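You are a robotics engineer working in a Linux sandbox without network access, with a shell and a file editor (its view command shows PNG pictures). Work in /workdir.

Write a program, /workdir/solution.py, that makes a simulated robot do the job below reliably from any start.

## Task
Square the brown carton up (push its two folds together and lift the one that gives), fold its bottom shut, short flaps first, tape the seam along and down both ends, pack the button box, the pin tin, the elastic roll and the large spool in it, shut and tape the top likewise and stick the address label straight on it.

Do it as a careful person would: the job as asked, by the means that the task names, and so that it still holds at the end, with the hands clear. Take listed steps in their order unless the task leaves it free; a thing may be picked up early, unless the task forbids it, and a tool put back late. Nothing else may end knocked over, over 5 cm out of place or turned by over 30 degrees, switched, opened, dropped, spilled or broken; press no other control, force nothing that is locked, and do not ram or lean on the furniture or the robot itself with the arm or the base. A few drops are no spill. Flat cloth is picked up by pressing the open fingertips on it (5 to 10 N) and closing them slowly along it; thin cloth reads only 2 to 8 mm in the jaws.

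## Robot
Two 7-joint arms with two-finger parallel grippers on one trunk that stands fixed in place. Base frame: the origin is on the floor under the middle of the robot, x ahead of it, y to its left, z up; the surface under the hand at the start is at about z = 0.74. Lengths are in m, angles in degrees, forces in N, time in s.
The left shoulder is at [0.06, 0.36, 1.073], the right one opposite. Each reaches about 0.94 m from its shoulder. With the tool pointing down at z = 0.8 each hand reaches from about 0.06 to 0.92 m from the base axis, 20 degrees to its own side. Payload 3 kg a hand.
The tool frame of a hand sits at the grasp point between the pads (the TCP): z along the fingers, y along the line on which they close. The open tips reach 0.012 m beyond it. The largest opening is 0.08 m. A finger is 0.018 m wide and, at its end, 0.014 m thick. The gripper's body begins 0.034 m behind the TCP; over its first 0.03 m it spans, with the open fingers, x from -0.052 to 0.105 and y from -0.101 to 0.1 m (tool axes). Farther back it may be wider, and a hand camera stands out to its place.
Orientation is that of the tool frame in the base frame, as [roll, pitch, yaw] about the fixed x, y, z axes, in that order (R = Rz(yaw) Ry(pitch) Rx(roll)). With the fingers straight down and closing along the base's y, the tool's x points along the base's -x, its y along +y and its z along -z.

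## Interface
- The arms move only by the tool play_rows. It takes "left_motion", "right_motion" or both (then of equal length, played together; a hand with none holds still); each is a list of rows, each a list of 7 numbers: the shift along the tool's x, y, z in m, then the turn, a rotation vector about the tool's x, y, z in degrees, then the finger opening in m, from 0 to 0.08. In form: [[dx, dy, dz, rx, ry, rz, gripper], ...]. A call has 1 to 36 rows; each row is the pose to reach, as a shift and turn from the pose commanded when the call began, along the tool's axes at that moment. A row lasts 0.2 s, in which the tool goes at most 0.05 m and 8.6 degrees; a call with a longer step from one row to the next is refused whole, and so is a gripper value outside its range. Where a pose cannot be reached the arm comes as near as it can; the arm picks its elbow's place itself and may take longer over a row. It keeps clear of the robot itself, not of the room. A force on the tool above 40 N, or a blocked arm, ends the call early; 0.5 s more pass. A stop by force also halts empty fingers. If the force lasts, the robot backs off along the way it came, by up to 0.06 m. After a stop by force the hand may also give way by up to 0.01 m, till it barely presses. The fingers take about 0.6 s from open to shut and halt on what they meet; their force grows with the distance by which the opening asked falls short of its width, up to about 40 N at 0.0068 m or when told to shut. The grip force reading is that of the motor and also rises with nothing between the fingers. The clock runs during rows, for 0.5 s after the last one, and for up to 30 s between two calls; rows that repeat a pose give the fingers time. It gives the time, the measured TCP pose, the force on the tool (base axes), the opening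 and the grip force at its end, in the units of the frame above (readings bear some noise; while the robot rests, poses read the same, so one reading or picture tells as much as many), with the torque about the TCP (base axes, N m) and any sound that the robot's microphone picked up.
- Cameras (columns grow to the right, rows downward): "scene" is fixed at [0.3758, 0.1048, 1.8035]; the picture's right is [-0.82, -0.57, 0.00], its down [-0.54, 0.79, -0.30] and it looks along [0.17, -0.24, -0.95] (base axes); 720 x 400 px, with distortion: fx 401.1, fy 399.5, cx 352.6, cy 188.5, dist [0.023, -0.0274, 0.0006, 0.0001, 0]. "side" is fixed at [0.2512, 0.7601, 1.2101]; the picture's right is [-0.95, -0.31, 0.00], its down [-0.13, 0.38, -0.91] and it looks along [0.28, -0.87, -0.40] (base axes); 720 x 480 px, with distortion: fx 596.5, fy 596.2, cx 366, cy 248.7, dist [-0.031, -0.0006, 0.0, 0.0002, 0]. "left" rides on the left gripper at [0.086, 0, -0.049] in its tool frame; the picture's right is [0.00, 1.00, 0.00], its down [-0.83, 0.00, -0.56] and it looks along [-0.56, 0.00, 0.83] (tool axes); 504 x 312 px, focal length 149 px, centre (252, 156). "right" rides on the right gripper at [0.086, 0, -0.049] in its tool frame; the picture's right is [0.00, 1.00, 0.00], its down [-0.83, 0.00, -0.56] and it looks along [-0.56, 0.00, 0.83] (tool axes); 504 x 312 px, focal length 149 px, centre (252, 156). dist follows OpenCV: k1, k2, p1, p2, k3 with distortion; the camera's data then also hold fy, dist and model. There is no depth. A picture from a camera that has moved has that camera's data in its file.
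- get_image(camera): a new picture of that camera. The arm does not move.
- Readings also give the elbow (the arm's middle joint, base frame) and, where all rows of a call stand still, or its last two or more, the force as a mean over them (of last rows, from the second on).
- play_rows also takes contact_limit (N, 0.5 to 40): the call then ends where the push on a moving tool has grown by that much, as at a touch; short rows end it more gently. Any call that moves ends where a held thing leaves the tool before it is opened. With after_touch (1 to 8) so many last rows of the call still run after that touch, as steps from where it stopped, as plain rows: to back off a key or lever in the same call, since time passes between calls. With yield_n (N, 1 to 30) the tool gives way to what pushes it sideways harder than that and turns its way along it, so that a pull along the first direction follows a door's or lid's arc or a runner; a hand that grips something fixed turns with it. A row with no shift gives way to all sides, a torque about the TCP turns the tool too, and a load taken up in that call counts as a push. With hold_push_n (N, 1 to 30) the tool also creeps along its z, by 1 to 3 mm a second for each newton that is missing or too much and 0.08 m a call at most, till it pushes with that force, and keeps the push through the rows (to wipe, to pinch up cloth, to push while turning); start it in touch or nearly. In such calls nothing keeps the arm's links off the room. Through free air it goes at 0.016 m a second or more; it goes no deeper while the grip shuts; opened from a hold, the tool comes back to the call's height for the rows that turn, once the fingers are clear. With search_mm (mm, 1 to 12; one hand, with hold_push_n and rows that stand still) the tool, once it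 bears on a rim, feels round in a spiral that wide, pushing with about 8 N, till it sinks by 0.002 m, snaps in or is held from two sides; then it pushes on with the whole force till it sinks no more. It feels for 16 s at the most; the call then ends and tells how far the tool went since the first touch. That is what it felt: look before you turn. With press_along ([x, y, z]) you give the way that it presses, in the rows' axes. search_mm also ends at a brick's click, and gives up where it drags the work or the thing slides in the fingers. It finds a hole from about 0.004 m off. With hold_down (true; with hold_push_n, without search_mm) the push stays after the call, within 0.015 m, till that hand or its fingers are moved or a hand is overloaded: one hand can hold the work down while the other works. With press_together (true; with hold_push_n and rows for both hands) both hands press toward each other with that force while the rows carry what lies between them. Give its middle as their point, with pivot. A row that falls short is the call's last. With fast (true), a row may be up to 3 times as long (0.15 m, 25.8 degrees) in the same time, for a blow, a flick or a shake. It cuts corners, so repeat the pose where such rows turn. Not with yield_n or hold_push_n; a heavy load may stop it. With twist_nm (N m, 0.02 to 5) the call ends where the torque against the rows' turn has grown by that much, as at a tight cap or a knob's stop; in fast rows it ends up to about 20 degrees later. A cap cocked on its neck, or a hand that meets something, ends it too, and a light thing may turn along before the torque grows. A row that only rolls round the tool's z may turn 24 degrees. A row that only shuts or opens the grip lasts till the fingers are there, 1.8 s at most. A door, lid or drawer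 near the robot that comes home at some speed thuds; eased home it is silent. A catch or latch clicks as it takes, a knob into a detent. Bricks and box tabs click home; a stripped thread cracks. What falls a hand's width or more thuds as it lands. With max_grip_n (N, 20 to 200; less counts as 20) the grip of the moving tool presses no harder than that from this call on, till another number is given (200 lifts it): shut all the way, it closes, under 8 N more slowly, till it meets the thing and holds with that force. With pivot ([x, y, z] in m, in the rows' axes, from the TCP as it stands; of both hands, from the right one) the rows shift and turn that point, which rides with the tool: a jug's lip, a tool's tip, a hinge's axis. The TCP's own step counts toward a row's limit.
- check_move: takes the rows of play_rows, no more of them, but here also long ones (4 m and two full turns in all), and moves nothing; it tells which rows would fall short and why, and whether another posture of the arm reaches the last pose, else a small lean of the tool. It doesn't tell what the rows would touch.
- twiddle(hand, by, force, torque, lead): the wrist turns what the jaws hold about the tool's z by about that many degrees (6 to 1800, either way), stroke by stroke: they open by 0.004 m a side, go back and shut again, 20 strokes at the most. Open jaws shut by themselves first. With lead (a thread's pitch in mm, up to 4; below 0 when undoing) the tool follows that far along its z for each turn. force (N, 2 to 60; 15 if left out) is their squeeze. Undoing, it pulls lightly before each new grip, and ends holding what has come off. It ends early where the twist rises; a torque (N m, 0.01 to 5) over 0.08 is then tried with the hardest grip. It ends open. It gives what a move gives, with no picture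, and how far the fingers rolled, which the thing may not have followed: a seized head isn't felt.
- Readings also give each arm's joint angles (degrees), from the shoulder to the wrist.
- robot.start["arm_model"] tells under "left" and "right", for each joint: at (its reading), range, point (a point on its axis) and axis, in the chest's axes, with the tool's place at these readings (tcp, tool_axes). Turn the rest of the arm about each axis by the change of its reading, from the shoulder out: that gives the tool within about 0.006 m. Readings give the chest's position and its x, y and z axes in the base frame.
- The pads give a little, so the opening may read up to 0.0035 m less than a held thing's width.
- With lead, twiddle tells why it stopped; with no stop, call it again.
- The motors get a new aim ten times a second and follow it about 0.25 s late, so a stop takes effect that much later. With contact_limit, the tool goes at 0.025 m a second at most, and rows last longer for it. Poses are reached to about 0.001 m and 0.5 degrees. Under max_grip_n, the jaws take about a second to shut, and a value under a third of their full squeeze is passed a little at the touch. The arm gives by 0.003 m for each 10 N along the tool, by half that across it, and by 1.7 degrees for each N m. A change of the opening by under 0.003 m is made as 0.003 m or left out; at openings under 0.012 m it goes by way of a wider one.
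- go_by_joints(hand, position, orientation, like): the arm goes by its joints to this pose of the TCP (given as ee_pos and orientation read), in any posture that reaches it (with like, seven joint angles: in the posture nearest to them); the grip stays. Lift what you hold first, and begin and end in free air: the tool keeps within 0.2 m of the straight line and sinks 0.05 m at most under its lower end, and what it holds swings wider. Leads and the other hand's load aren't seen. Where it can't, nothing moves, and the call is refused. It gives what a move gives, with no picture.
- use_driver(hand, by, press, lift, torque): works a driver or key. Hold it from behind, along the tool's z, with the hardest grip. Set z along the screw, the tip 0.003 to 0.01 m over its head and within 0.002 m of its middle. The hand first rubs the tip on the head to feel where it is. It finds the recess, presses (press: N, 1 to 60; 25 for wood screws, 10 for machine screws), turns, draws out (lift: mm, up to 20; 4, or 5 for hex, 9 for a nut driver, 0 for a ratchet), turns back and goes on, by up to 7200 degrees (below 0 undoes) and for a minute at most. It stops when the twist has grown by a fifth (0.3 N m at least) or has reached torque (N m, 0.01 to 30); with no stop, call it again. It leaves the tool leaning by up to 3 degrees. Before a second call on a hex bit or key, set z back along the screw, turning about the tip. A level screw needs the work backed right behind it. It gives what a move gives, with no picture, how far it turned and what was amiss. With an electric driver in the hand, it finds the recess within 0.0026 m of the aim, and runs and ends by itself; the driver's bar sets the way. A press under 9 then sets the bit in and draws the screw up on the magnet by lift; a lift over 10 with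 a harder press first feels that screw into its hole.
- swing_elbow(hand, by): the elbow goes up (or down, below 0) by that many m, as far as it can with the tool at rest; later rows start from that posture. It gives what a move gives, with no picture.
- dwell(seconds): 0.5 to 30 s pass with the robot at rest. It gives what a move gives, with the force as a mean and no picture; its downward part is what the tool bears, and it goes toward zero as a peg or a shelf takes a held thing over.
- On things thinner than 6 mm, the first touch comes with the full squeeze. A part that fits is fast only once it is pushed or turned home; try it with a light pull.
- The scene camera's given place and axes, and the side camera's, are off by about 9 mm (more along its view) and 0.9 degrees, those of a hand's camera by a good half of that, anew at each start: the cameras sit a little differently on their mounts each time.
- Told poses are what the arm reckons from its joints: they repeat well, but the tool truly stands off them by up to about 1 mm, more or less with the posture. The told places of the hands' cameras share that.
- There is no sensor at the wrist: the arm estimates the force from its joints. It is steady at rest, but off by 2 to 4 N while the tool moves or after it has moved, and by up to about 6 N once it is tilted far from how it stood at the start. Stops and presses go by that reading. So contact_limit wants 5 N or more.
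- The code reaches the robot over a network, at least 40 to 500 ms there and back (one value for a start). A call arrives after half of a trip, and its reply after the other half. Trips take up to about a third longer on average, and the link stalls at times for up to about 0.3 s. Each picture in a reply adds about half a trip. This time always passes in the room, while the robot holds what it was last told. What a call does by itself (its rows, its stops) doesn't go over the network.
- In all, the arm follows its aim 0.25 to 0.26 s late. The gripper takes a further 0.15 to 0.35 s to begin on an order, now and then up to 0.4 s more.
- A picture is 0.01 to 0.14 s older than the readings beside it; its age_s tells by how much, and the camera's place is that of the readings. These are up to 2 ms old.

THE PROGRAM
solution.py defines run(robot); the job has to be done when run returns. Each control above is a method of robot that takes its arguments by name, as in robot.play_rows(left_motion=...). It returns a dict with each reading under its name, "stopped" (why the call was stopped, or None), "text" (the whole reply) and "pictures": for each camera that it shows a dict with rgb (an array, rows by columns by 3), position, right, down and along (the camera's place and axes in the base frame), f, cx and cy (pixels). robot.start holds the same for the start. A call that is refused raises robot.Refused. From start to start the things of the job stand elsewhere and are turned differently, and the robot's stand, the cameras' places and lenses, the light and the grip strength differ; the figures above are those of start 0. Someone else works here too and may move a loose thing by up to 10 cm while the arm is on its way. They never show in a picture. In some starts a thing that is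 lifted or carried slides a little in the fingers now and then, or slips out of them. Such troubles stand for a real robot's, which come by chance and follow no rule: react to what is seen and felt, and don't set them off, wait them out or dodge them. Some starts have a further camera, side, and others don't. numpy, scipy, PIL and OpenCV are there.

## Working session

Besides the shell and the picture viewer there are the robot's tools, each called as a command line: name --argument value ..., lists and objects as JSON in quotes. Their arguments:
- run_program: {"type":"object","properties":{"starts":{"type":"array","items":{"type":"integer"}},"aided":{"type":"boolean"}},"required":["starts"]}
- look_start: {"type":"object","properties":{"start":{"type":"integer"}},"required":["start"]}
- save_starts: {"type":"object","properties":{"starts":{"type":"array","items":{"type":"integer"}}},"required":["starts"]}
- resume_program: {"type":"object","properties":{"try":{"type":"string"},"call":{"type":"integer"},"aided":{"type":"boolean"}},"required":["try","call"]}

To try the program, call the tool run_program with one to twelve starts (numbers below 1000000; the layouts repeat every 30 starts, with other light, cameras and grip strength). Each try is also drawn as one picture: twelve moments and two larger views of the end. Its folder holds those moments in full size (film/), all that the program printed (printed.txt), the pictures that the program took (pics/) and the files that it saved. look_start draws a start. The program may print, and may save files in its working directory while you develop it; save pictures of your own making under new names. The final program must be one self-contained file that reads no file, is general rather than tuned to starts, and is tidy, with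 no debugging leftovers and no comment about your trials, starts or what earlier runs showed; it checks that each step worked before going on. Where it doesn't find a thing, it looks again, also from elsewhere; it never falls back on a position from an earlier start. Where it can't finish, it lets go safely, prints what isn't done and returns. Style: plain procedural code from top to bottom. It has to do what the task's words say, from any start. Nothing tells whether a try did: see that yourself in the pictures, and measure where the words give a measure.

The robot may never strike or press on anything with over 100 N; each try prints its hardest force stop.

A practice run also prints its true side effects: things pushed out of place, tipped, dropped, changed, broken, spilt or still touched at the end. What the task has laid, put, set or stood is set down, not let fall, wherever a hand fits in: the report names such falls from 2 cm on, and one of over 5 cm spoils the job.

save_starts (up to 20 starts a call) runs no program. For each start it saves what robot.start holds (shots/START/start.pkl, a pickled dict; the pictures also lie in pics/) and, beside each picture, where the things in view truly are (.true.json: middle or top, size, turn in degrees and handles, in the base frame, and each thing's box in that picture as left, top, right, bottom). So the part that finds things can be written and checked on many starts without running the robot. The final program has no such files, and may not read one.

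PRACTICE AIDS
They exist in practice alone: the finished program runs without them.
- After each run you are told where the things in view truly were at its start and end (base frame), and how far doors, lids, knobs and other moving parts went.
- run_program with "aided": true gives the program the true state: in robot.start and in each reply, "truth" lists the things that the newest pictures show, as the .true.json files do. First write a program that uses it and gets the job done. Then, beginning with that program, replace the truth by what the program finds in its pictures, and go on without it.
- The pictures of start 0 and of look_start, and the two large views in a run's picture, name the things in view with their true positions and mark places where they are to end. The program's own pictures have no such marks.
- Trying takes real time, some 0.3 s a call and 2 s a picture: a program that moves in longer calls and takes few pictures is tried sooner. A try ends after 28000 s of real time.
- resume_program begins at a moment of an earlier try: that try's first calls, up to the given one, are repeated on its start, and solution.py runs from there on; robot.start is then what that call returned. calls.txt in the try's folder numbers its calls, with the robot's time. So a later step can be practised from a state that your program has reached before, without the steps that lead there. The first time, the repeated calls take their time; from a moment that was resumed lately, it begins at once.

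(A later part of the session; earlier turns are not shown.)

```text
truly, at the start (base frame, m): brown carton middle [0.636, -0.137, 0.742], turned -84.0 degrees; button box middle [0.596, 0.202, 0.76], turned -87.0 degrees; brown carton inside top [0.591, -0.141, 0.813], turned -84.0 degrees; pin tin middle [0.596, 0.098, 0.758], turned -95.0 degrees; elastic roll middle [0.684, 0.202, 0.76], turned -90.0 degrees; large spool middle [0.684, 0.098, 0.776], turned -90.0 degrees; address label middle [0.833, 0.18, 0.815], turned -116.0 degrees; notions board middle [0.64, 0.15, 0.744], turned -90.0 degrees; brown carton back wall middle [0.65, -0.276, 0.751], turned to 178.0 degrees (shut 90.0, open 0.0); brown carton left wall middle [0.633, -0.107, 0.748], turned to 2.0 degrees (shut 90.0, open 0.0); brown carton back bottom flap middle [0.564, -0.285, 0.751], turned to 0.0 degrees (shut 90.0, open 0.0); brown carton left bottom flap middle [0.551, -0.115, 0.748], turned to 0.0 degrees (shut 90.0, open 0.0); brown carton front bottom flap middle [0.55, -0.145, 0.742], turned to 0.0 degrees (shut 90.0, open 0.0); brown carton back top flap middle [0.736, -0.267, 0.751], turned to 0.0 degrees (shut 90.0, open 0.0); brown carton left top flap middle [0.715, -0.099, 0.748], turned to 0.0 degrees (shut 90.0, open 0.0); brown carton front top flap middle [0.722, -0.128, 0.742], turned to 0.0 degrees (shut 90.0, open 0.0)
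truly, at the end (base frame, m): brown carton middle [0.643, -0.141, 0.792], turned -9.0 degrees; button box middle [0.69, -0.213, 0.759], turned -11.0 degrees; brown carton inside top [0.632, -0.211, 0.748], turned -9.0 degrees; pin tin middle [0.574, -0.193, 0.757], turned 167.0 degrees; elastic roll middle [0.624, -0.243, 0.756], turned -106.0 degrees; large spool middle [0.633, -0.187, 0.771], turned -100.0 degrees; address label middle [0.63, -0.213, 0.845], turned -98.0 degrees; notions board middle [0.64, 0.15, 0.744], turned -90.0 degrees; red tape gun middle [0.724, -0.508, 0.769], turned -1.0 degrees; brown carton front top flap middle [0.637, -0.176, 0.843], turned to 90.3 degrees (shut 90.0, open 0.0); brown carton back top flap middle [0.628, -0.248, 0.843], turned to 90.2 degrees (shut 90.0, open 0.0); brown carton back wall middle [0.622, -0.283, 0.792], turned to 90.9 degrees (shut 90.0, open 0.0); brown carton left top flap middle [0.567, -0.201, 0.839], turned to 89.9 degrees (shut 90.0, open 0.0); orange shorts middle [0.825, -0.695, 0.782], its own corners (two of the hem, then the upper outer ends) [[0.777, -0.667, 0.741], [0.811, -0.751, 0.741], [0.863, -0.719, 0.744], [0.862, -0.67, 0.741]], the middle of its top edge [0.899, -0.675, 0.742], 19% lying open; label feeder middle [0.857, 0.169, 0.777], turned -116.0 degrees; brown carton left wall middle [0.532, -0.196, 0.792], turned to 89.1 degrees (shut 90.0, open 0.0)
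truly, parts that move: brown carton back wall turns from 90 (shut) to 0 (open) degrees: 178 at the start, 46.3 to 178 on the way, 90.9 at the end; brown carton left wall turns from 90 (shut) to 0 (open) degrees: 2 at the start, 2 to 133.7 on the way, 89.1 at the end; brown carton back bottom flap turns from 90 (shut) to 0 (open) degrees: 0 at the start, -0.3 to 90.4 on the way, 90 at the end; brown carton left bottom flap turns from 90 (shut) to 0 (open) degrees: 0 at the start, 0 to 152.7 on the way, 89.7 at the end; brown carton front bottom flap turns from 90 (shut) to 0 (open) degrees: 0 at the start, 0 to 90.4 on the way, 90 at the end; brown carton back top flap turns from 90 (shut) to 0 (open) degrees: 0 at the start, -152.4 to 90.3 on the way, 90.2 at the end; brown carton left top flap turns from 90 (shut) to 0 (open) degrees: 0 at the start, 0 to 145.1 on the way, 89.9 at the end; brown carton front top flap turns from 90 (shut) to 0 (open) degrees: 0 at the start, -151.3 to 90.4 on the way, 90.3 at the end

start 170: the program ran to its end; ended at 1043 s after 522 calls; force stops 2, the hardest at 44 N; side effects: button box was let fall 3 cm into its place; pin tin was let fall 4 cm into its place; elastic roll was let fall 3 cm into its place; picture: runs/116_start170/film.png
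truly, at the start (base frame, m): brown carton middle [0.48, -0.15, 0.742], turned -90.0 degrees; button box middle [0.508, 0.112, 0.76], turned 168.0 degrees; brown carton inside top [0.435, -0.15, 0.813], turned -90.0 degrees; pin tin middle [0.408, 0.138, 0.758], turned 160.0 degrees; elastic roll middle [0.486, 0.026, 0.76], turned 165.0 degrees; large spool middle [0.386, 0.053, 0.776], turned 165.0 degrees; address label middle [0.619, 0.07, 0.815], turned -90.0 degrees; brown carton back top flap middle [0.566, -0.29, 0.751], turned to 0.0 degrees (shut 90.0, open 0.0); brown carton back wall middle [0.48, -0.29, 0.751], turned to 178.0 degrees (shut 90.0, open 0.0); brown carton front top flap middle [0.566, -0.15, 0.742], turned to 0.0 degrees (shut 90.0, open 0.0); brown carton back bottom flap middle [0.394, -0.29, 0.751], turned to 0.0 degrees (shut 90.0, open 0.0); brown carton left top flap middle [0.562, -0.12, 0.748], turned to 0.0 degrees (shut 90.0, open 0.0); brown carton left wall middle [0.48, -0.12, 0.748], turned to 2.0 degrees (shut 90.0, open 0.0); grey cardigan middle [0.645, 0.309, 0.768], its own corners (two of the hem, then the upper outer ends) [[0.653, 0.383, 0.743], [0.715, 0.23, 0.743], [0.644, 0.255, 0.745], [0.588, 0.311, 0.742]], the middle of its top edge [0.702, 0.337, 0.742], 16% lying open; brown carton front bottom flap middle [0.394, -0.15, 0.742], turned to 0.0 degrees (shut 90.0, open 0.0); red tape gun middle [0.51, -0.52, 0.769], turned 10.0 degrees
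truly, at the end (base frame, m): brown carton middle [0.531, -0.158, 0.792], turned 14.0 degrees; button box middle [0.604, -0.208, 0.759], turned -164.0 degrees; brown carton inside top [0.548, -0.228, 0.748], turned 14.0 degrees; pin tin middle [0.486, -0.237, 0.757], turned -165.0 degrees; elastic roll middle [0.555, -0.257, 0.755], turned 130.0 degrees; large spool middle [0.541, -0.211, 0.771], turned 179.0 degrees; address label middle [0.551, -0.228, 0.845], turned -76.0 degrees; red tape gun middle [0.511, -0.523, 0.769], turned 9.0 degrees; label feeder middle [0.645, 0.07, 0.777], turned -90.0 degrees; notions board middle [0.447, 0.082, 0.744], turned 165.0 degrees; orange shorts middle [0.625, -0.744, 0.782], its own corners (two of the hem, then the upper outer ends) [[0.577, -0.717, 0.741], [0.612, -0.801, 0.741], [0.663, -0.769, 0.744], [0.662, -0.719, 0.741]], the middle of its top edge [0.699, -0.725, 0.742], 19% lying open; brown carton front top flap middle [0.54, -0.193, 0.843], turned to 90.3 degrees (shut 90.0, open 0.0); grey cardigan middle [0.645, 0.309, 0.768], its own corners (two of the hem, then the upper outer ends) [[0.653, 0.383, 0.743], [0.715, 0.23, 0.743], [0.644, 0.255, 0.745], [0.588, 0.311, 0.742]], the middle of its top edge [0.702, 0.337, 0.742], 16% lying open; brown carton back top flap middle [0.561, -0.262, 0.843], turned to 90.3 degrees (shut 90.0, open 0.0); brown carton back wall middle [0.57, -0.297, 0.792], turned to 92.0 degrees (shut 90.0, open 0.0); brown carton left top flap middle [0.486, -0.242, 0.839], turned to 90.0 degrees (shut 90.0, open 0.0)
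truly, parts that move: brown carton back top flap turns from 90 (shut) to 0 (open) degrees: 0 at the start, -155.5 to 90.4 on the way, 90.3 at the end; brown carton back wall turns from 90 (shut) to 0 (open) degrees: 178 at the start, 45.1 to 178 on the way, 92 at the end; brown carton front top flap turns from 90 (shut) to 0 (open) degrees: 0 at the start, -150.2 to 90.4 on the way, 90.3 at the end; brown carton back bottom flap turns from 90 (shut) to 0 (open) degrees: 0 at the start, -1 to 90.4 on the way, 90 at the end; brown carton left top flap turns from 90 (shut) to 0 (open) degrees: 0 at the start, 0 to 172 on the way, 90 at the end; brown carton left wall turns from 90 (shut) to 0 (open) degrees: 2 at the start, 2 to 134.9 on the way, 88 at the end; brown carton front bottom flap turns from 90 (shut) to 0 (open) degrees: 0 at the start, 0 to 90.4 on the way, 90 at the end; brown carton left bottom flap turns from 90 (shut) to 0 (open) degrees: 0 at the start, 0 to 156 on the way, 89.7 at the end

start 171: the program ran to its end; ended at 1039 s after 476 calls; force stops 0; side effects: button box was let fall 2 cm into its place; pin tin was let fall 4 cm into its place; elastic roll was let fall 3 cm into its place; picture: runs/116_start171/film.png
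truly, at the start (base frame, m): brown carton middle [0.609, -0.282, 0.742], turned -71.0 degrees; button box middle [0.496, 0.052, 0.76], turned -87.0 degrees; brown carton inside top [0.566, -0.296, 0.813], turned -71.0 degrees; pin tin middle [0.496, -0.052, 0.758], turned -95.0 degrees; elastic roll middle [0.584, 0.052, 0.76], turned -90.0 degrees; large spool middle [0.584, -0.052, 0.776], turned -90.0 degrees; address label middle [0.7, -0.041, 0.815], turned -78.0 degrees; brown carton front bottom flap middle [0.527, -0.31, 0.742], turned to 0.0 degrees (shut 90.0, open 0.0); brown carton left bottom flap middle [0.521, -0.28, 0.748], turned to 0.0 degrees (shut 90.0, open 0.0); brown carton back bottom flap middle [0.572, -0.442, 0.751], turned to 0.0 degrees (shut 90.0, open 0.0); brown carton left wall middle [0.599, -0.253, 0.748], turned to 2.0 degrees (shut 90.0, open 0.0); label feeder middle [0.725, -0.035, 0.777], turned -78.0 degrees; brown carton back wall middle [0.654, -0.414, 0.751], turned to 178.0 degrees (shut 90.0, open 0.0); notions board middle [0.54, 0.0, 0.744], turned -90.0 degrees; grey cardigan middle [0.745, 0.209, 0.768], its own corners (two of the hem, then the upper outer ends) [[0.753, 0.283, 0.743], [0.815, 0.13, 0.743], [0.744, 0.155, 0.745], [0.688, 0.211, 0.742]], the middle of its top edge [0.803, 0.237, 0.742], 16% lying open; brown carton left top flap middle [0.677, -0.227, 0.748], turned to 0.0 degrees (shut 90.0, open 0.0)
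truly, at the end (base frame, m): brown carton middle [0.603, -0.202, 0.792], turned 0.0 degrees; button box middle [0.664, -0.287, 0.759], turned -179.0 degrees; brown carton inside top [0.603, -0.274, 0.748], turned 0.0 degrees; pin tin middle [0.545, -0.29, 0.757], turned -179.0 degrees; elastic roll middle [0.604, -0.248, 0.755], turned -128.0 degrees; large spool middle [0.603, -0.306, 0.771], turned -88.0 degrees; address label middle [0.608, -0.274, 0.845], turned -88.0 degrees; red tape gun middle [0.63, -0.649, 0.769], turned 5.0 degrees; notions board middle [0.54, 0.0, 0.744], turned -90.0 degrees; label feeder middle [0.726, -0.036, 0.777], turned -78.0 degrees; grey cardigan middle [0.745, 0.209, 0.768], its own corners (two of the hem, then the upper outer ends) [[0.753, 0.283, 0.743], [0.815, 0.13, 0.743], [0.744, 0.155, 0.745], [0.688, 0.211, 0.742]], the middle of its top edge [0.803, 0.237, 0.742], 16% lying open; brown carton back top flap middle [0.607, -0.31, 0.843], turned to 90.2 degrees (shut 90.0, open 0.0); brown carton front top flap middle [0.603, -0.238, 0.843], turned to 90.3 degrees (shut 90.0, open 0.0); brown carton back wall middle [0.607, -0.346, 0.792], turned to 91.5 degrees (shut 90.0, open 0.0); orange shorts middle [0.725, -0.844, 0.782], its own corners (two of the hem, then the upper outer ends) [[0.677, -0.817, 0.741], [0.712, -0.901, 0.741], [0.764, -0.869, 0.744], [0.762, -0.819, 0.741]], the middle of its top edge [0.799, -0.825, 0.742], 19% lying open; brown carton left top flap middle [0.539, -0.273, 0.839], turned to 89.9 degrees (shut 90.0, open 0.0)
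truly, parts that move: brown carton front bottom flap turns from 90 (shut) to 0 (open) degrees: 0 at the start, -0.1 to 90.4 on the way, 90 at the end; brown carton left bottom flap turns from 90 (shut) to 0 (open) degrees: 0 at the start, 0 to 150.1 on the way, 89.7 at the end; brown carton back bottom flap turns from 90 (shut) to 0 (open) degrees: 0 at the start, 0 to 90.4 on the way, 90 at the end; brown carton left wall turns from 90 (shut) to 0 (open) degrees: 2 at the start, 2 to 135 on the way, 88.5 at the end; brown carton back wall turns from 90 (shut) to 0 (open) degrees: 178 at the start, 45 to 178 on the way, 91.5 at the end; brown carton left top flap turns from 90 (shut) to 0 (open) degrees: 0 at the start, 0 to 144 on the way, 89.9 at the end; brown carton front top flap turns from 90 (shut) to 0 (open) degrees: 0 at the start, -150.7 to 90.4 on the way, 90.3 at the end; brown carton right bottom flap turns from 90 (shut) to 0 (open) degrees: -0 at the start, -0 to 149.8 on the way, 89.7 at the end

start 172: the program ran to its end; ended at 1090 s after 508 calls; force stops 2, the hardest at 49 N; side effects: button box was let fall 4 cm into its place; pin tin was let fall 4 cm into its place; picture: runs/116_start172/film.png
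truly, at the start (base frame, m): brown carton middle [0.544, -0.264, 0.742], turned -103.0 degrees; button box middle [0.446, 0.052, 0.76], turned -87.0 degrees; brown carton inside top [0.501, -0.254, 0.813], turned -103.0 degrees; pin tin middle [0.446, -0.052, 0.758], turned -95.0 degrees; elastic roll middle [0.534, 0.052, 0.76], turned -90.0 degrees; large spool middle [0.534, -0.052, 0.776], turned -90.0 degrees; address label middle [0.701, 0.019, 0.815], turned -118.0 degrees; brown carton back wall middle [0.513, -0.401, 0.751], turned to 178.0 degrees (shut 90.0, open 0.0); brown carton back top flap middle [0.597, -0.42, 0.751], turned to 0.0 degrees (shut 90.0, open 0.0); brown carton back bottom flap middle [0.429, -0.381, 0.751], turned to 0.0 degrees (shut 90.0, open 0.0); red tape gun middle [0.572, -0.633, 0.769], turned -6.0 degrees; brown carton front top flap middle [0.629, -0.283, 0.742], turned to 0.0 degrees (shut 90.0, open 0.0); grey cardigan middle [0.695, 0.209, 0.768], its own corners (two of the hem, then the upper outer ends) [[0.703, 0.283, 0.743], [0.765, 0.13, 0.743], [0.694, 0.155, 0.745], [0.638, 0.211, 0.742]], the middle of its top edge [0.753, 0.237, 0.742], 16% lying open; brown carton left wall middle [0.551, -0.235, 0.748], turned to 2.0 degrees (shut 90.0, open 0.0); label feeder middle [0.724, 0.006, 0.777], turned -118.0 degrees; brown carton front bottom flap middle [0.46, -0.245, 0.742], turned to 0.0 degrees (shut 90.0, open 0.0)
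truly, at the end (base frame, m): brown carton middle [0.582, -0.187, 0.792], turned 3.0 degrees; button box middle [0.645, -0.25, 0.759], turned 2.0 degrees; brown carton inside top [0.586, -0.258, 0.748], turned 3.0 degrees; pin tin middle [0.527, -0.255, 0.757], turned -178.0 degrees; elastic roll middle [0.586, -0.286, 0.755], turned -84.0 degrees; large spool middle [0.577, -0.24, 0.771], turned -42.0 degrees; address label middle [0.596, -0.258, 0.845], turned -87.0 degrees; red tape gun middle [0.572, -0.634, 0.769], turned -5.0 degrees; notions board middle [0.49, 0.0, 0.744], turned -90.0 degrees; label feeder middle [0.724, 0.006, 0.777], turned -118.0 degrees; grey cardigan middle [0.695, 0.209, 0.768], its own corners (two of the hem, then the upper outer ends) [[0.703, 0.283, 0.743], [0.765, 0.13, 0.743], [0.694, 0.155, 0.745], [0.638, 0.211, 0.742]], the middle of its top edge [0.753, 0.237, 0.742], 16% lying open; brown carton front top flap middle [0.584, -0.222, 0.843], turned to 90.3 degrees (shut 90.0, open 0.0); brown carton back top flap middle [0.59, -0.294, 0.843], turned to 90.2 degrees (shut 90.0, open 0.0); brown carton back wall middle [0.592, -0.33, 0.792], turned to 90.7 degrees (shut 90.0, open 0.0); orange shorts middle [0.675, -0.844, 0.782], its own corners (two of the hem, then the upper outer ends) [[0.627, -0.817, 0.741], [0.662, -0.901, 0.741], [0.714, -0.869, 0.744], [0.712, -0.819, 0.741]], the middle of its top edge [0.749, -0.825, 0.742], 19% lying open; brown carton left top flap middle [0.521, -0.262, 0.839], turned to 90.0 degrees (shut 90.0, open 0.0)
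truly, parts that move: brown carton back wall turns from 90 (shut) to 0 (open) degrees: 178 at the start, 45 to 178 on the way, 90.7 at the end; brown carton back top flap turns from 90 (shut) to 0 (open) degrees: 0 at the start, -148 to 90.4 on the way, 90.2 at the end; brown carton back bottom flap turns from 90 (shut) to 0 (open) degrees: 0 at the start, -1.5 to 90.4 on the way, 90 at the end; brown carton front top flap turns from 90 (shut) to 0 (open) degrees: 0 at the start, -154.7 to 90.4 on the way, 90.3 at the end; brown carton left wall turns from 90 (shut) to 0 (open) degrees: 2 at the start, 2 to 135 on the way, 89.3 at the end; brown carton front bottom flap turns from 90 (shut) to 0 (open) degrees: 0 at the start, -0.1 to 90.4 on the way, 90 at the end; brown carton left bottom flap turns from 90 (shut) to 0 (open) degrees: 0 at the start, 0 to 151.4 on the way, 89.7 at the end; brown carton left top flap turns from 90 (shut) to 0 (open) degrees: 0 at the start, 0 to 146 on the way, 90 at the end

start 173: the program ran to its end; ended at 1188 s after 566 calls; force stops 0; side effects: button box was let fall 3 cm into its place; pin tin was let fall 4 cm into its place; elastic roll was let fall 4 cm into its place; picture: runs/116_start173/film.png
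truly, at the start (base frame, m): brown carton middle [0.53, -0.2, 0.742], turned -90.0 degrees; button box middle [0.446, 0.102, 0.76], turned -87.0 degrees; brown carton inside top [0.485, -0.2, 0.813], turned -90.0 degrees; pin tin middle [0.446, -0.002, 0.758], turned -95.0 degrees; elastic roll middle [0.534, 0.102, 0.76], turned -90.0 degrees; large spool middle [0.534, -0.002, 0.776], turned -90.0 degrees; address label middle [0.669, 0.02, 0.815], turned -90.0 degrees; notions board middle [0.49, 0.05, 0.744], turned -90.0 degrees; brown carton back bottom flap middle [0.444, -0.34, 0.751], turned to 0.0 degrees (shut 90.0, open 0.0); brown carton back wall middle [0.53, -0.34, 0.751], turned to 178.0 degrees (shut 90.0, open 0.0); brown carton front bottom flap middle [0.444, -0.2, 0.742], turned to 0.0 degrees (shut 90.0, open 0.0); label feeder middle [0.695, 0.02, 0.777], turned -90.0 degrees; brown carton left bottom flap middle [0.448, -0.17, 0.748], turned to 0.0 degrees (shut 90.0, open 0.0); brown carton left wall middle [0.53, -0.17, 0.748], turned to 2.0 degrees (shut 90.0, open 0.0); grey cardigan middle [0.695, 0.259, 0.768], its own corners (two of the hem, then the upper outer ends) [[0.703, 0.333, 0.743], [0.765, 0.18, 0.743], [0.694, 0.205, 0.745], [0.638, 0.261, 0.742]], the middle of its top edge [0.753, 0.287, 0.742], 16% lying open; brown carton back top flap middle [0.616, -0.34, 0.751], turned to 0.0 degrees (shut 90.0, open 0.0)
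truly, at the end (base frame, m): brown carton middle [0.557, -0.132, 0.792], turned 7.0 degrees; button box middle [0.622, -0.185, 0.759], turned 6.0 degrees; brown carton inside top [0.565, -0.204, 0.748], turned 7.0 degrees; pin tin middle [0.503, -0.204, 0.757], turned -173.0 degrees; elastic roll middle [0.565, -0.229, 0.755], turned -87.0 degrees; large spool middle [0.559, -0.182, 0.771], turned -82.0 degrees; address label middle [0.566, -0.203, 0.845], turned -84.0 degrees; red tape gun middle [0.563, -0.569, 0.769], turned 10.0 degrees; notions board middle [0.49, 0.05, 0.744], turned -90.0 degrees; label feeder middle [0.695, 0.02, 0.777], turned -90.0 degrees; grey cardigan middle [0.695, 0.259, 0.768], its own corners (two of the hem, then the upper outer ends) [[0.703, 0.333, 0.743], [0.765, 0.18, 0.743], [0.694, 0.205, 0.745], [0.638, 0.261, 0.742]], the middle of its top edge [0.753, 0.287, 0.742], 16% lying open; brown carton front top flap middle [0.561, -0.168, 0.843], turned to 90.3 degrees (shut 90.0, open 0.0); brown carton back top flap middle [0.57, -0.24, 0.843], turned to 90.2 degrees (shut 90.0, open 0.0); brown carton back wall middle [0.574, -0.275, 0.792], turned to 90.4 degrees (shut 90.0, open 0.0); brown carton left top flap middle [0.5, -0.211, 0.839], turned to 90.0 degrees (shut 90.0, open 0.0); orange shorts middle [0.675, -0.794, 0.782], its own corners (two of the hem, then the upper outer ends) [[0.627, -0.767, 0.741], [0.662, -0.851, 0.741], [0.713, -0.819, 0.744], [0.712, -0.769, 0.741]], the middle of its top edge [0.749, -0.775, 0.742], 19% lying open
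truly, parts that move: brown carton back bottom flap turns from 90 (shut) to 0 (open) degrees: 0 at the start, -0.4 to 90.4 on the way, 90 at the end; brown carton back wall turns from 90 (shut) to 0 (open) degrees: 178 at the start, 45 to 178 on the way, 90.4 at the end; brown carton front bottom flap turns from 90 (shut) to 0 (open) degrees: 0 at the start, 0 to 90.3 on the way, 90 at the end; brown carton left bottom flap turns from 90 (shut) to 0 (open) degrees: 0 at the start, 0 to 148.4 on the way, 89.7 at the end; brown carton left wall turns from 90 (shut) to 0 (open) degrees: 2 at the start, 2 to 135 on the way, 89.6 at the end; brown carton back top flap turns from 90 (shut) to 0 (open) degrees: 0 at the start, -150.1 to 90.4 on the way, 90.2 at the end; brown carton front top flap turns from 90 (shut) to 0 (open) degrees: 0 at the start, -152.8 to 90.5 on the way, 90.3 at the end; brown carton left top flap turns from 90 (shut) to 0 (open) degrees: 0 at the start, 0 to 143.7 on the way, 90 at the end

start 174: the program ran to its end; ended at 946 s after 481 calls; force stops 0; side effects: button box was let fall 4 cm into its place; pin tin was let fall 4 cm into its place; elastic roll was let fall 3 cm into its place; picture: runs/116_start174/film.png
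truly, at the start (base frame, m): brown carton middle [0.631, -0.192, 0.742], turned -68.0 degrees; button box middle [0.677, 0.172, 0.76], turned 166.0 degrees; brown carton inside top [0.59, -0.209, 0.813], turned -68.0 degrees; pin tin middle [0.578, 0.202, 0.758], turned 158.0 degrees; elastic roll middle [0.652, 0.088, 0.76], turned 163.0 degrees; large spool middle [0.552, 0.118, 0.776], turned 163.0 degrees; address label middle [0.798, 0.079, 0.815], turned -101.0 degrees; brown carton left bottom flap middle [0.544, -0.195, 0.748], turned to 0.0 degrees (shut 90.0, open 0.0); brown carton front bottom flap middle [0.551, -0.224, 0.742], turned to 0.0 degrees (shut 90.0, open 0.0); brown carton back bottom flap middle [0.604, -0.354, 0.751], turned to 0.0 degrees (shut 90.0, open 0.0); brown carton left wall middle [0.62, -0.164, 0.748], turned to 2.0 degrees (shut 90.0, open 0.0); brown carton back wall middle [0.684, -0.322, 0.751], turned to 178.0 degrees (shut 90.0, open 0.0); notions board middle [0.615, 0.145, 0.744], turned 163.0 degrees; brown carton left top flap middle [0.696, -0.133, 0.748], turned to 0.0 degrees (shut 90.0, open 0.0); brown carton front top flap middle [0.711, -0.16, 0.742], turned to 0.0 degrees (shut 90.0, open 0.0); brown carton back top flap middle [0.764, -0.289, 0.751], turned to 0.0 degrees (shut 90.0, open 0.0)
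truly, at the end (base frame, m): brown carton middle [0.637, -0.129, 0.792], turned -9.0 degrees; button box middle [0.689, -0.194, 0.759], turned 172.0 degrees; brown carton inside top [0.626, -0.2, 0.748], turned -9.0 degrees; pin tin middle [0.567, -0.178, 0.757], turned 171.0 degrees; elastic roll middle [0.624, -0.226, 0.755], turned 109.0 degrees; large spool middle [0.626, -0.176, 0.771], turned 155.0 degrees; address label middle [0.628, -0.2, 0.845], turned -98.0 degrees; notions board middle [0.615, 0.145, 0.744], turned 163.0 degrees; red tape gun middle [0.712, -0.618, 0.769], turned 9.0 degrees; brown carton back top flap middle [0.621, -0.236, 0.843], turned to 90.3 degrees (shut 90.0, open 0.0); brown carton front top flap middle [0.631, -0.164, 0.843], turned to 90.2 degrees (shut 90.0, open 0.0); brown carton back wall middle [0.616, -0.271, 0.792], turned to 90.4 degrees (shut 90.0, open 0.0); brown carton left top flap middle [0.561, -0.19, 0.839], turned to 90.0 degrees (shut 90.0, open 0.0); label feeder middle [0.824, 0.074, 0.777], turned -101.0 degrees; brown carton right top flap middle [0.692, -0.211, 0.839], turned to 90.0 degrees (shut 90.0, open 0.0); brown carton left wall middle [0.526, -0.185, 0.792], turned to 89.6 degrees (shut 90.0, open 0.0)
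truly, parts that move: brown carton left bottom flap turns from 90 (shut) to 0 (open) degrees: 0 at the start, 0 to 149.1 on the way, 89.7 at the end; brown carton front bottom flap turns from 90 (shut) to 0 (open) degrees: 0 at the start, 0 to 90.3 on the way, 90 at the end; brown carton back bottom flap turns from 90 (shut) to 0 (open) degrees: 0 at the start, -0.5 to 90.4 on the way, 90 at the end; brown carton left wall turns from 90 (shut) to 0 (open) degrees: 2 at the start, 2 to 134.9 on the way, 89.6 at the end; brown carton back wall turns from 90 (shut) to 0 (open) degrees: 178 at the start, 45.1 to 178 on the way, 90.4 at the end; brown carton left top flap turns from 90 (shut) to 0 (open) degrees: 0 at the start, 0 to 146.8 on the way, 90 at the end; brown carton front top flap turns from 90 (shut) to 0 (open) degrees: 0 at the start, -148.7 to 90.3 on the way, 90.2 at the end; brown carton back top flap turns from 90 (shut) to 0 (open) degrees: 0 at the start, -152.9 to 90.4 on the way, 90.3 at the end

start 175: the program ran to its end; ended at 1027 s after 490 calls; force stops 0; side effects: button box was let fall 4 cm into its place; pin tin was let fall 4 cm into its place; picture: runs/116_start175/film.png
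truly, at the start (base frame, m): brown carton middle [0.628, -0.256, 0.742], turned -66.0 degrees; button box middle [0.596, 0.052, 0.76], turned -87.0 degrees; brown carton inside top [0.588, -0.275, 0.813], turned -66.0 degrees; pin tin middle [0.596, -0.052, 0.758], turned -95.0 degrees; elastic roll middle [0.684, 0.052, 0.76], turned -90.0 degrees; large spool middle [0.684, -0.052, 0.776], turned -90.0 degrees; address label middle [0.832, -0.006, 0.815], turned -86.0 degrees; brown carton back bottom flap middle [0.607, -0.419, 0.751], turned to 0.0 degrees (shut 90.0, open 0.0); brown carton right bottom flap middle [0.623, -0.445, 0.744], turned to -0.0 degrees (shut 90.0, open 0.0); notions board middle [0.64, 0.0, 0.744], turned -90.0 degrees; brown carton front bottom flap middle [0.55, -0.292, 0.742], turned to 0.0 degrees (shut 90.0, open 0.0); brown carton left bottom flap middle [0.541, -0.263, 0.748], turned to 0.0 degrees (shut 90.0, open 0.0); brown carton back wall middle [0.686, -0.384, 0.751], turned to 178.0 degrees (shut 90.0, open 0.0); brown carton right wall middle [0.699, -0.411, 0.744], turned to 2.0 degrees (shut 90.0, open 0.0); brown carton left wall middle [0.616, -0.229, 0.748], turned to 2.0 degrees (shut 90.0, open 0.0); brown carton back top flap middle [0.765, -0.348, 0.751], turned to 0.0 degrees (shut 90.0, open 0.0)
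truly, at the end (base frame, m): brown carton middle [0.632, -0.186, 0.792], turned -9.0 degrees; button box middle [0.678, -0.277, 0.759], turned 172.0 degrees; brown carton inside top [0.621, -0.257, 0.748], turned -9.0 degrees; pin tin middle [0.563, -0.263, 0.757], turned 171.0 degrees; elastic roll middle [0.623, -0.233, 0.756], turned -47.0 degrees; large spool middle [0.617, -0.29, 0.771], turned -96.0 degrees; address label middle [0.632, -0.259, 0.845], turned -98.0 degrees; red tape gun middle [0.679, -0.669, 0.769], turned 11.0 degrees; notions board middle [0.64, 0.0, 0.744], turned -90.0 degrees; brown carton back top flap middle [0.619, -0.294, 0.843], turned to 90.2 degrees (shut 90.0, open 0.0); brown carton front top flap middle [0.627, -0.222, 0.843], turned to 90.3 degrees (shut 90.0, open 0.0); brown carton back wall middle [0.614, -0.329, 0.792], turned to 91.4 degrees (shut 90.0, open 0.0); brown carton left top flap middle [0.557, -0.247, 0.839], turned to 89.9 degrees (shut 90.0, open 0.0); brown carton right top flap middle [0.688, -0.268, 0.839], turned to 89.9 degrees (shut 90.0, open 0.0); brown carton left wall middle [0.522, -0.243, 0.792], turned to 88.6 degrees (shut 90.0, open 0.0); grey cardigan middle [0.845, 0.209, 0.768], its own corners (two of the hem, then the upper outer ends) [[0.853, 0.283, 0.743], [0.915, 0.13, 0.743], [0.844, 0.155, 0.745], [0.788, 0.211, 0.742]], the middle of its top edge [0.903, 0.237, 0.742], 16% lying open
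truly, parts that move: brown carton back bottom flap turns from 90 (shut) to 0 (open) degrees: 0 at the start, -0.5 to 90.4 on the way, 90 at the end; brown carton right bottom flap turns from 90 (shut) to 0 (open) degrees: -0 at the start, -0 to 153.7 on the way, 89.7 at the end; brown carton front bottom flap turns from 90 (shut) to 0 (open) degrees: 0 at the start, 0 to 90.4 on the way, 90 at the end; brown carton left bottom flap turns from 90 (shut) to 0 (open) degrees: 0 at the start, 0 to 149.2 on the way, 89.7 at the end; brown carton back wall turns from 90 (shut) to 0 (open) degrees: 178 at the start, 45 to 178 on the way, 91.4 at the end; brown carton right wall turns from 90 (shut) to 0 (open) degrees: 2 at the start, 2 to 135 on the way, 88.6 at the end; brown carton left wall turns from 90 (shut) to 0 (open) degrees: 2 at the start, 2 to 135 on the way, 88.6 at the end; brown carton back top flap turns from 90 (shut) to 0 (open) degrees: 0 at the start, -150.5 to 90.4 on the way, 90.2 at the end
```

```bash
cd /workdir; cmp solution.py runs/116_start165/solution.py && echo same; cat runs/116_start*/printed.txt; cat runs/116_start165/calls.txt | tr '\n' ';' | cut -c1-3000; echo; ls runs/116_start165/pics/*.png | xargs -n1 basename | tr '\n' ' '; sed -n '/^def see_tube/,/^def flap_angles/p;/^def drag_flat/,/^def wall_hold/p;/^def open_carton/,/^def turn_bottom_up/p' solution.py
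```

```text
same
Stopped: the carton does not stay square. Not done: squaring the carton up, turning it bottom up, folding its bottom shut, taping its bottom, turning it upright, packing, standing its flaps up, folding its top shut, taping its top, labelling.
1 1.4 s play_rows;2 1.6 s get_image;3 2.0 s get_image;4 4.2 s play_rows;5 4.3 s get_image;6 4.8 s get_image;7 6.5 s play_rows;8 6.6 s get_image;9 7.0 s get_image;10 19.7 s play_rows;11 19.9 s get_image;12 20.3 s get_image;13 23.6 s play_rows;14 23.7 s get_image;15 24.1 s get_image;16 31.8 s play_rows;17 33.2 s go_by_joints;18 36.3 s go_by_joints;19 37.1 s play_rows;20 37.3 s get_image;21 39.2 s play_rows;22 39.4 s get_image;23 40.5 s play_rows;24 42.2 s play_rows;25 43.7 s play_rows;26 46.5 s play_rows;27 47.8 s play_rows;28 51.3 s play_rows;29 52.3 s go_by_joints;30 53.7 s go_by_joints;31 53.8 s get_image;32 54.2 s get_image;33 58.9 s play_rows;34 60.3 s play_rows;35 61.8 s play_rows;36 64.0 s play_rows;37 69.1 s play_rows;38 73.9 s play_rows;39 78.2 s play_rows;40 79.2 s play_rows;41 80.7 s play_rows;42 82.7 s play_rows;43 88.4 s play_rows;44 91.9 s play_rows;45 94.2 s play_rows;46 96.8 s go_by_joints;47 99.6 s go_by_joints;48 99.7 s get_image;49 100.1 s get_image;50 109.5 s play_rows;51 110.9 s play_rows;52 112.4 s play_rows;53 114.6 s play_rows;54 122.5 s play_rows;55 123.4 s play_rows;56 126.0 s play_rows;57 126.9 s play_rows;58 128.4 s play_rows;59 130.4 s play_rows;60 136.1 s play_rows;61 139.6 s play_rows;62 141.8 s play_rows;63 144.4 s go_by_joints;64 147.1 s go_by_joints;65 147.3 s get_image;66 147.6 s get_image;67 157.0 s play_rows;68 158.5 s play_rows;69 159.9 s play_rows;70 162.2 s play_rows;71 170.1 s play_rows;72 170.9 s play_rows;73 173.6 s play_rows;74 174.6 s play_rows;75 176.2 s play_rows;76 178.3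 s play_rows;77 183.9 s play_rows;78 187.4 s play_rows;79 189.7 s play_rows;80 192.3 s go_by_joints;81 195.1 s go_by_joints;82 195.3 s get_image;83 195.6 s get_image;84 201.9 s play_rows;85 202.7 s play_rows;86 204.2 s play_rows;87 205.0 s play_rows;

000_left.png 000_right.png 000_scene.png 000_side.png 002_left.png 003_right.png 005_left.png 006_right.png 009_left.png 010_right.png 013_left.png 014_right.png 016_left.png 017_right.png 024_left.png 026_left.png 038_left.png 039_right.png 062_left.png 063_right.png 084_left.png 085_right.png 105_left.png 106_right.png def see_tube():
    """Updates the pose of the carton that lies on a long wall, and returns how far its short walls have risen."""
    rest(*HANDS)
    views = [look(hand) for hand in HANDS]
    for angles, enough in (((85,), GOOD + 0.1), ((0, 16, 26, 35, 45, 60, 85), GOOD),
                           (range(0, 90, 4), GOOD - 0.07)):
        (pose, score), angle = max(((spot_carton(views, tube(a)), a) for a in angles), key=lambda found: found[0][1])
        if score > enough:
            S["carton"] = pose
            return angle
    raise Trouble("the carton does not look as it should")


def flap_angles(views, height, long, short, pair):
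def drag_flat():
    """Slides the flat carton to its place, square to the robot, under the open right fingertips."""
    def grip_yaw():
        yaw = np.clip(0, -40 - min(turn(), 0), 120 - max(turn(), 0))
        return yaw + wrap(S["flat carton"][2] - yaw, 90)

    def turn():
        """The hand turns a little further than the carton, which lags behind."""
        wanted = -wrap(S["flat carton"][2] - 20, 180) - 20
        return wanted + np.clip(0.2 * wanted, -3.5, 3.5)

    S["flat carton"] = S["carton"]
    close_in("right", "flat carton", lambda name, rise: (at(S[name], TABLE + rise), down(grip_yaw())),
             (0.16, 0.035), "left")
    middle, goal, start_yaw = S["flat carton"], S["flat spot"], grip_yaw()
    go("right", at(middle, TABLE + 0.035), down(start_yaw), step=0.02)
    touch("right", -0.022 * Z)
    low = place_of("right")[2] - 0.004
    go("right", at(middle, low), step=0.002, hold=1)
    move(right=[(at(middle + (goal - middle) * min(1, 1.4 * s) + 0.022 * np.sin(np.pi * s) * X, low),
                 down(start_yaw + turn() * s)) for s in np.linspace(0, 1, 11)[1:]], step=0.015, turn=4, hold=1)
    shift("right", 0.03 * Z, step=0.01)
    S["carton"] = goal


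def square_up(opened):
    """Pushes the two folds together, lifts the right one and bends the tube over so that it stays square."""
    x, fold = S["carton"][0], S["carton"][1] + 0.102 + 0.069 * np.cos(np.radians(opened))
    room = float(np.clip(fold - (S["left limit"] - 0.155), 0, 0.12))

    def stop(y, lean, z):
        R = rot(X, -lean) @ down(-90)
        tip = vec(x, y, TABLE + z + 0.0012 + 0.018 * np.sin(np.radians(lean)))
        return tip - R @ vec(-0.009, 0, TIP), R, 0.0

    def lifter(y, a, more=0.0, press=1.0):
        wall = rot(X, -a) @ -Y
        corner = vec(x, y - 0.202, TABLE + CARD) + 0.14 * wall
        squeeze = np.interp(a, (0, 5, 10, 17, 30, 45, 78, 100),
                            (0.012, 0.025 + more, 0.026 + more, 0.0205, 0.006, 0.003, 0.002, 0))
        load = np.interp(a, (55, 75, 105, 130), (0, 0.0045, 0.005, 0.002))
        R = rot(X, -np.interp(a, (32, 72), (8, 45))) @ down(90)
        contact = vec(-0.009, 0, TIP - np.interp(a, (0, 10, 45), (0.002, 0.0055, 0.012)))
        return corner + press * (squeeze * Y - load * wall) - R @ contact, R, 0.0

    def both_at(a, more=0.0, gap=0.0):
        y = fold - room * np.interp(a, (max(opened, 36), max(opened, 36) + 16), (0, 1))
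        lean, z = np.interp(a, (50, 64, 78), (0, 27, 29)), np.interp(a, (24, 34, 64, 78), (0, 0.003, 0.003, 0.007))
        return {"left": stop(y + 0.45 * gap, lean, z), "right": lifter(y - gap, a, more)}

    first = max(opened - 8, 0)
    clear = both_at(first, gap=0.026)
    above = [{hand: (p + rise * Z, R, 0.0) for hand, (p, R, _) in clear.items()} for rise in (0.2, 0.03, 0.004)]
    both(above[:2])
    for more in (0.0, 0.003, 0.005, None):
        both(above[2:], step=0.008)
        both([clear], step=0.001)
        if more is None:
            raise Trouble("the carton's folds do not give")
        both([both_at(first)], step=0.004, hold=1)
        if opened:
            break
        if not both([both_at(a, more) for a in np.arange(1, 31, 1.5)], hold=2, may_stop=True):
            if force("left")[1] - force("right")[1] < 32:
                break
            both([both_at(a) for a in (25, 20, 15, 10, 5, 0)])
    both([both_at(a) for a in np.arange(first or 32, 79, 2)], step=0.009, turn=4, hold=1, may_stop=True)
    fold -= room
    press = np.interp(force("right")[2], (17, 33), (1, 0.4))
    both([{"left": stop(fold + np.interp(a, (80, 96), (0, 0.018)), 29, 0.007), "right": lifter(fold, a, press=press)}
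          for a in range(80, 97, 2)], step=0.009, turn=4, hold=1, may_stop=True)
    for waypoint in (stop(fold + 0.04, 29, 0.02), stop(fold + 0.07, 27, 0.12), stop(fold + 0.16, 0, 0.3)):
        move(left=waypoint, step=0.03, may_stop=True)
    move(right=[lifter(fold, a, press=press) for a in range(98, 135, 3)], hold=12, may_stop=True)
    move(right=[lifter(fold, a, press=-0.5) for a in range(126, 81, -4)]
         + [(lifter(fold, 82)[0] + vec(0, -0.02, 0.05), None)])
    S["carton"] = vec(x, fold - 0.11, 0)


def wall_hold(middle, yaw, reach, roll, offset):
def open_carton():
    rest("left")
    for _ in range(5):
        drag_flat()
        see_carton(THINGS["flat carton"])
        off = S["carton"] - S["flat spot"]
        if np.hypot(*off[:2]) < 0.02 and abs(off[2]) < 3.5:
            break
    else:
        raise Trouble("the flat carton does not slide to its place")
    opened = 0
    for _ in range(3):
        square_up(opened)
        opened = see_tube()
        if opened > 70:
            return
    raise Trouble("the carton does not stay square")


def turn_bottom_up():
```

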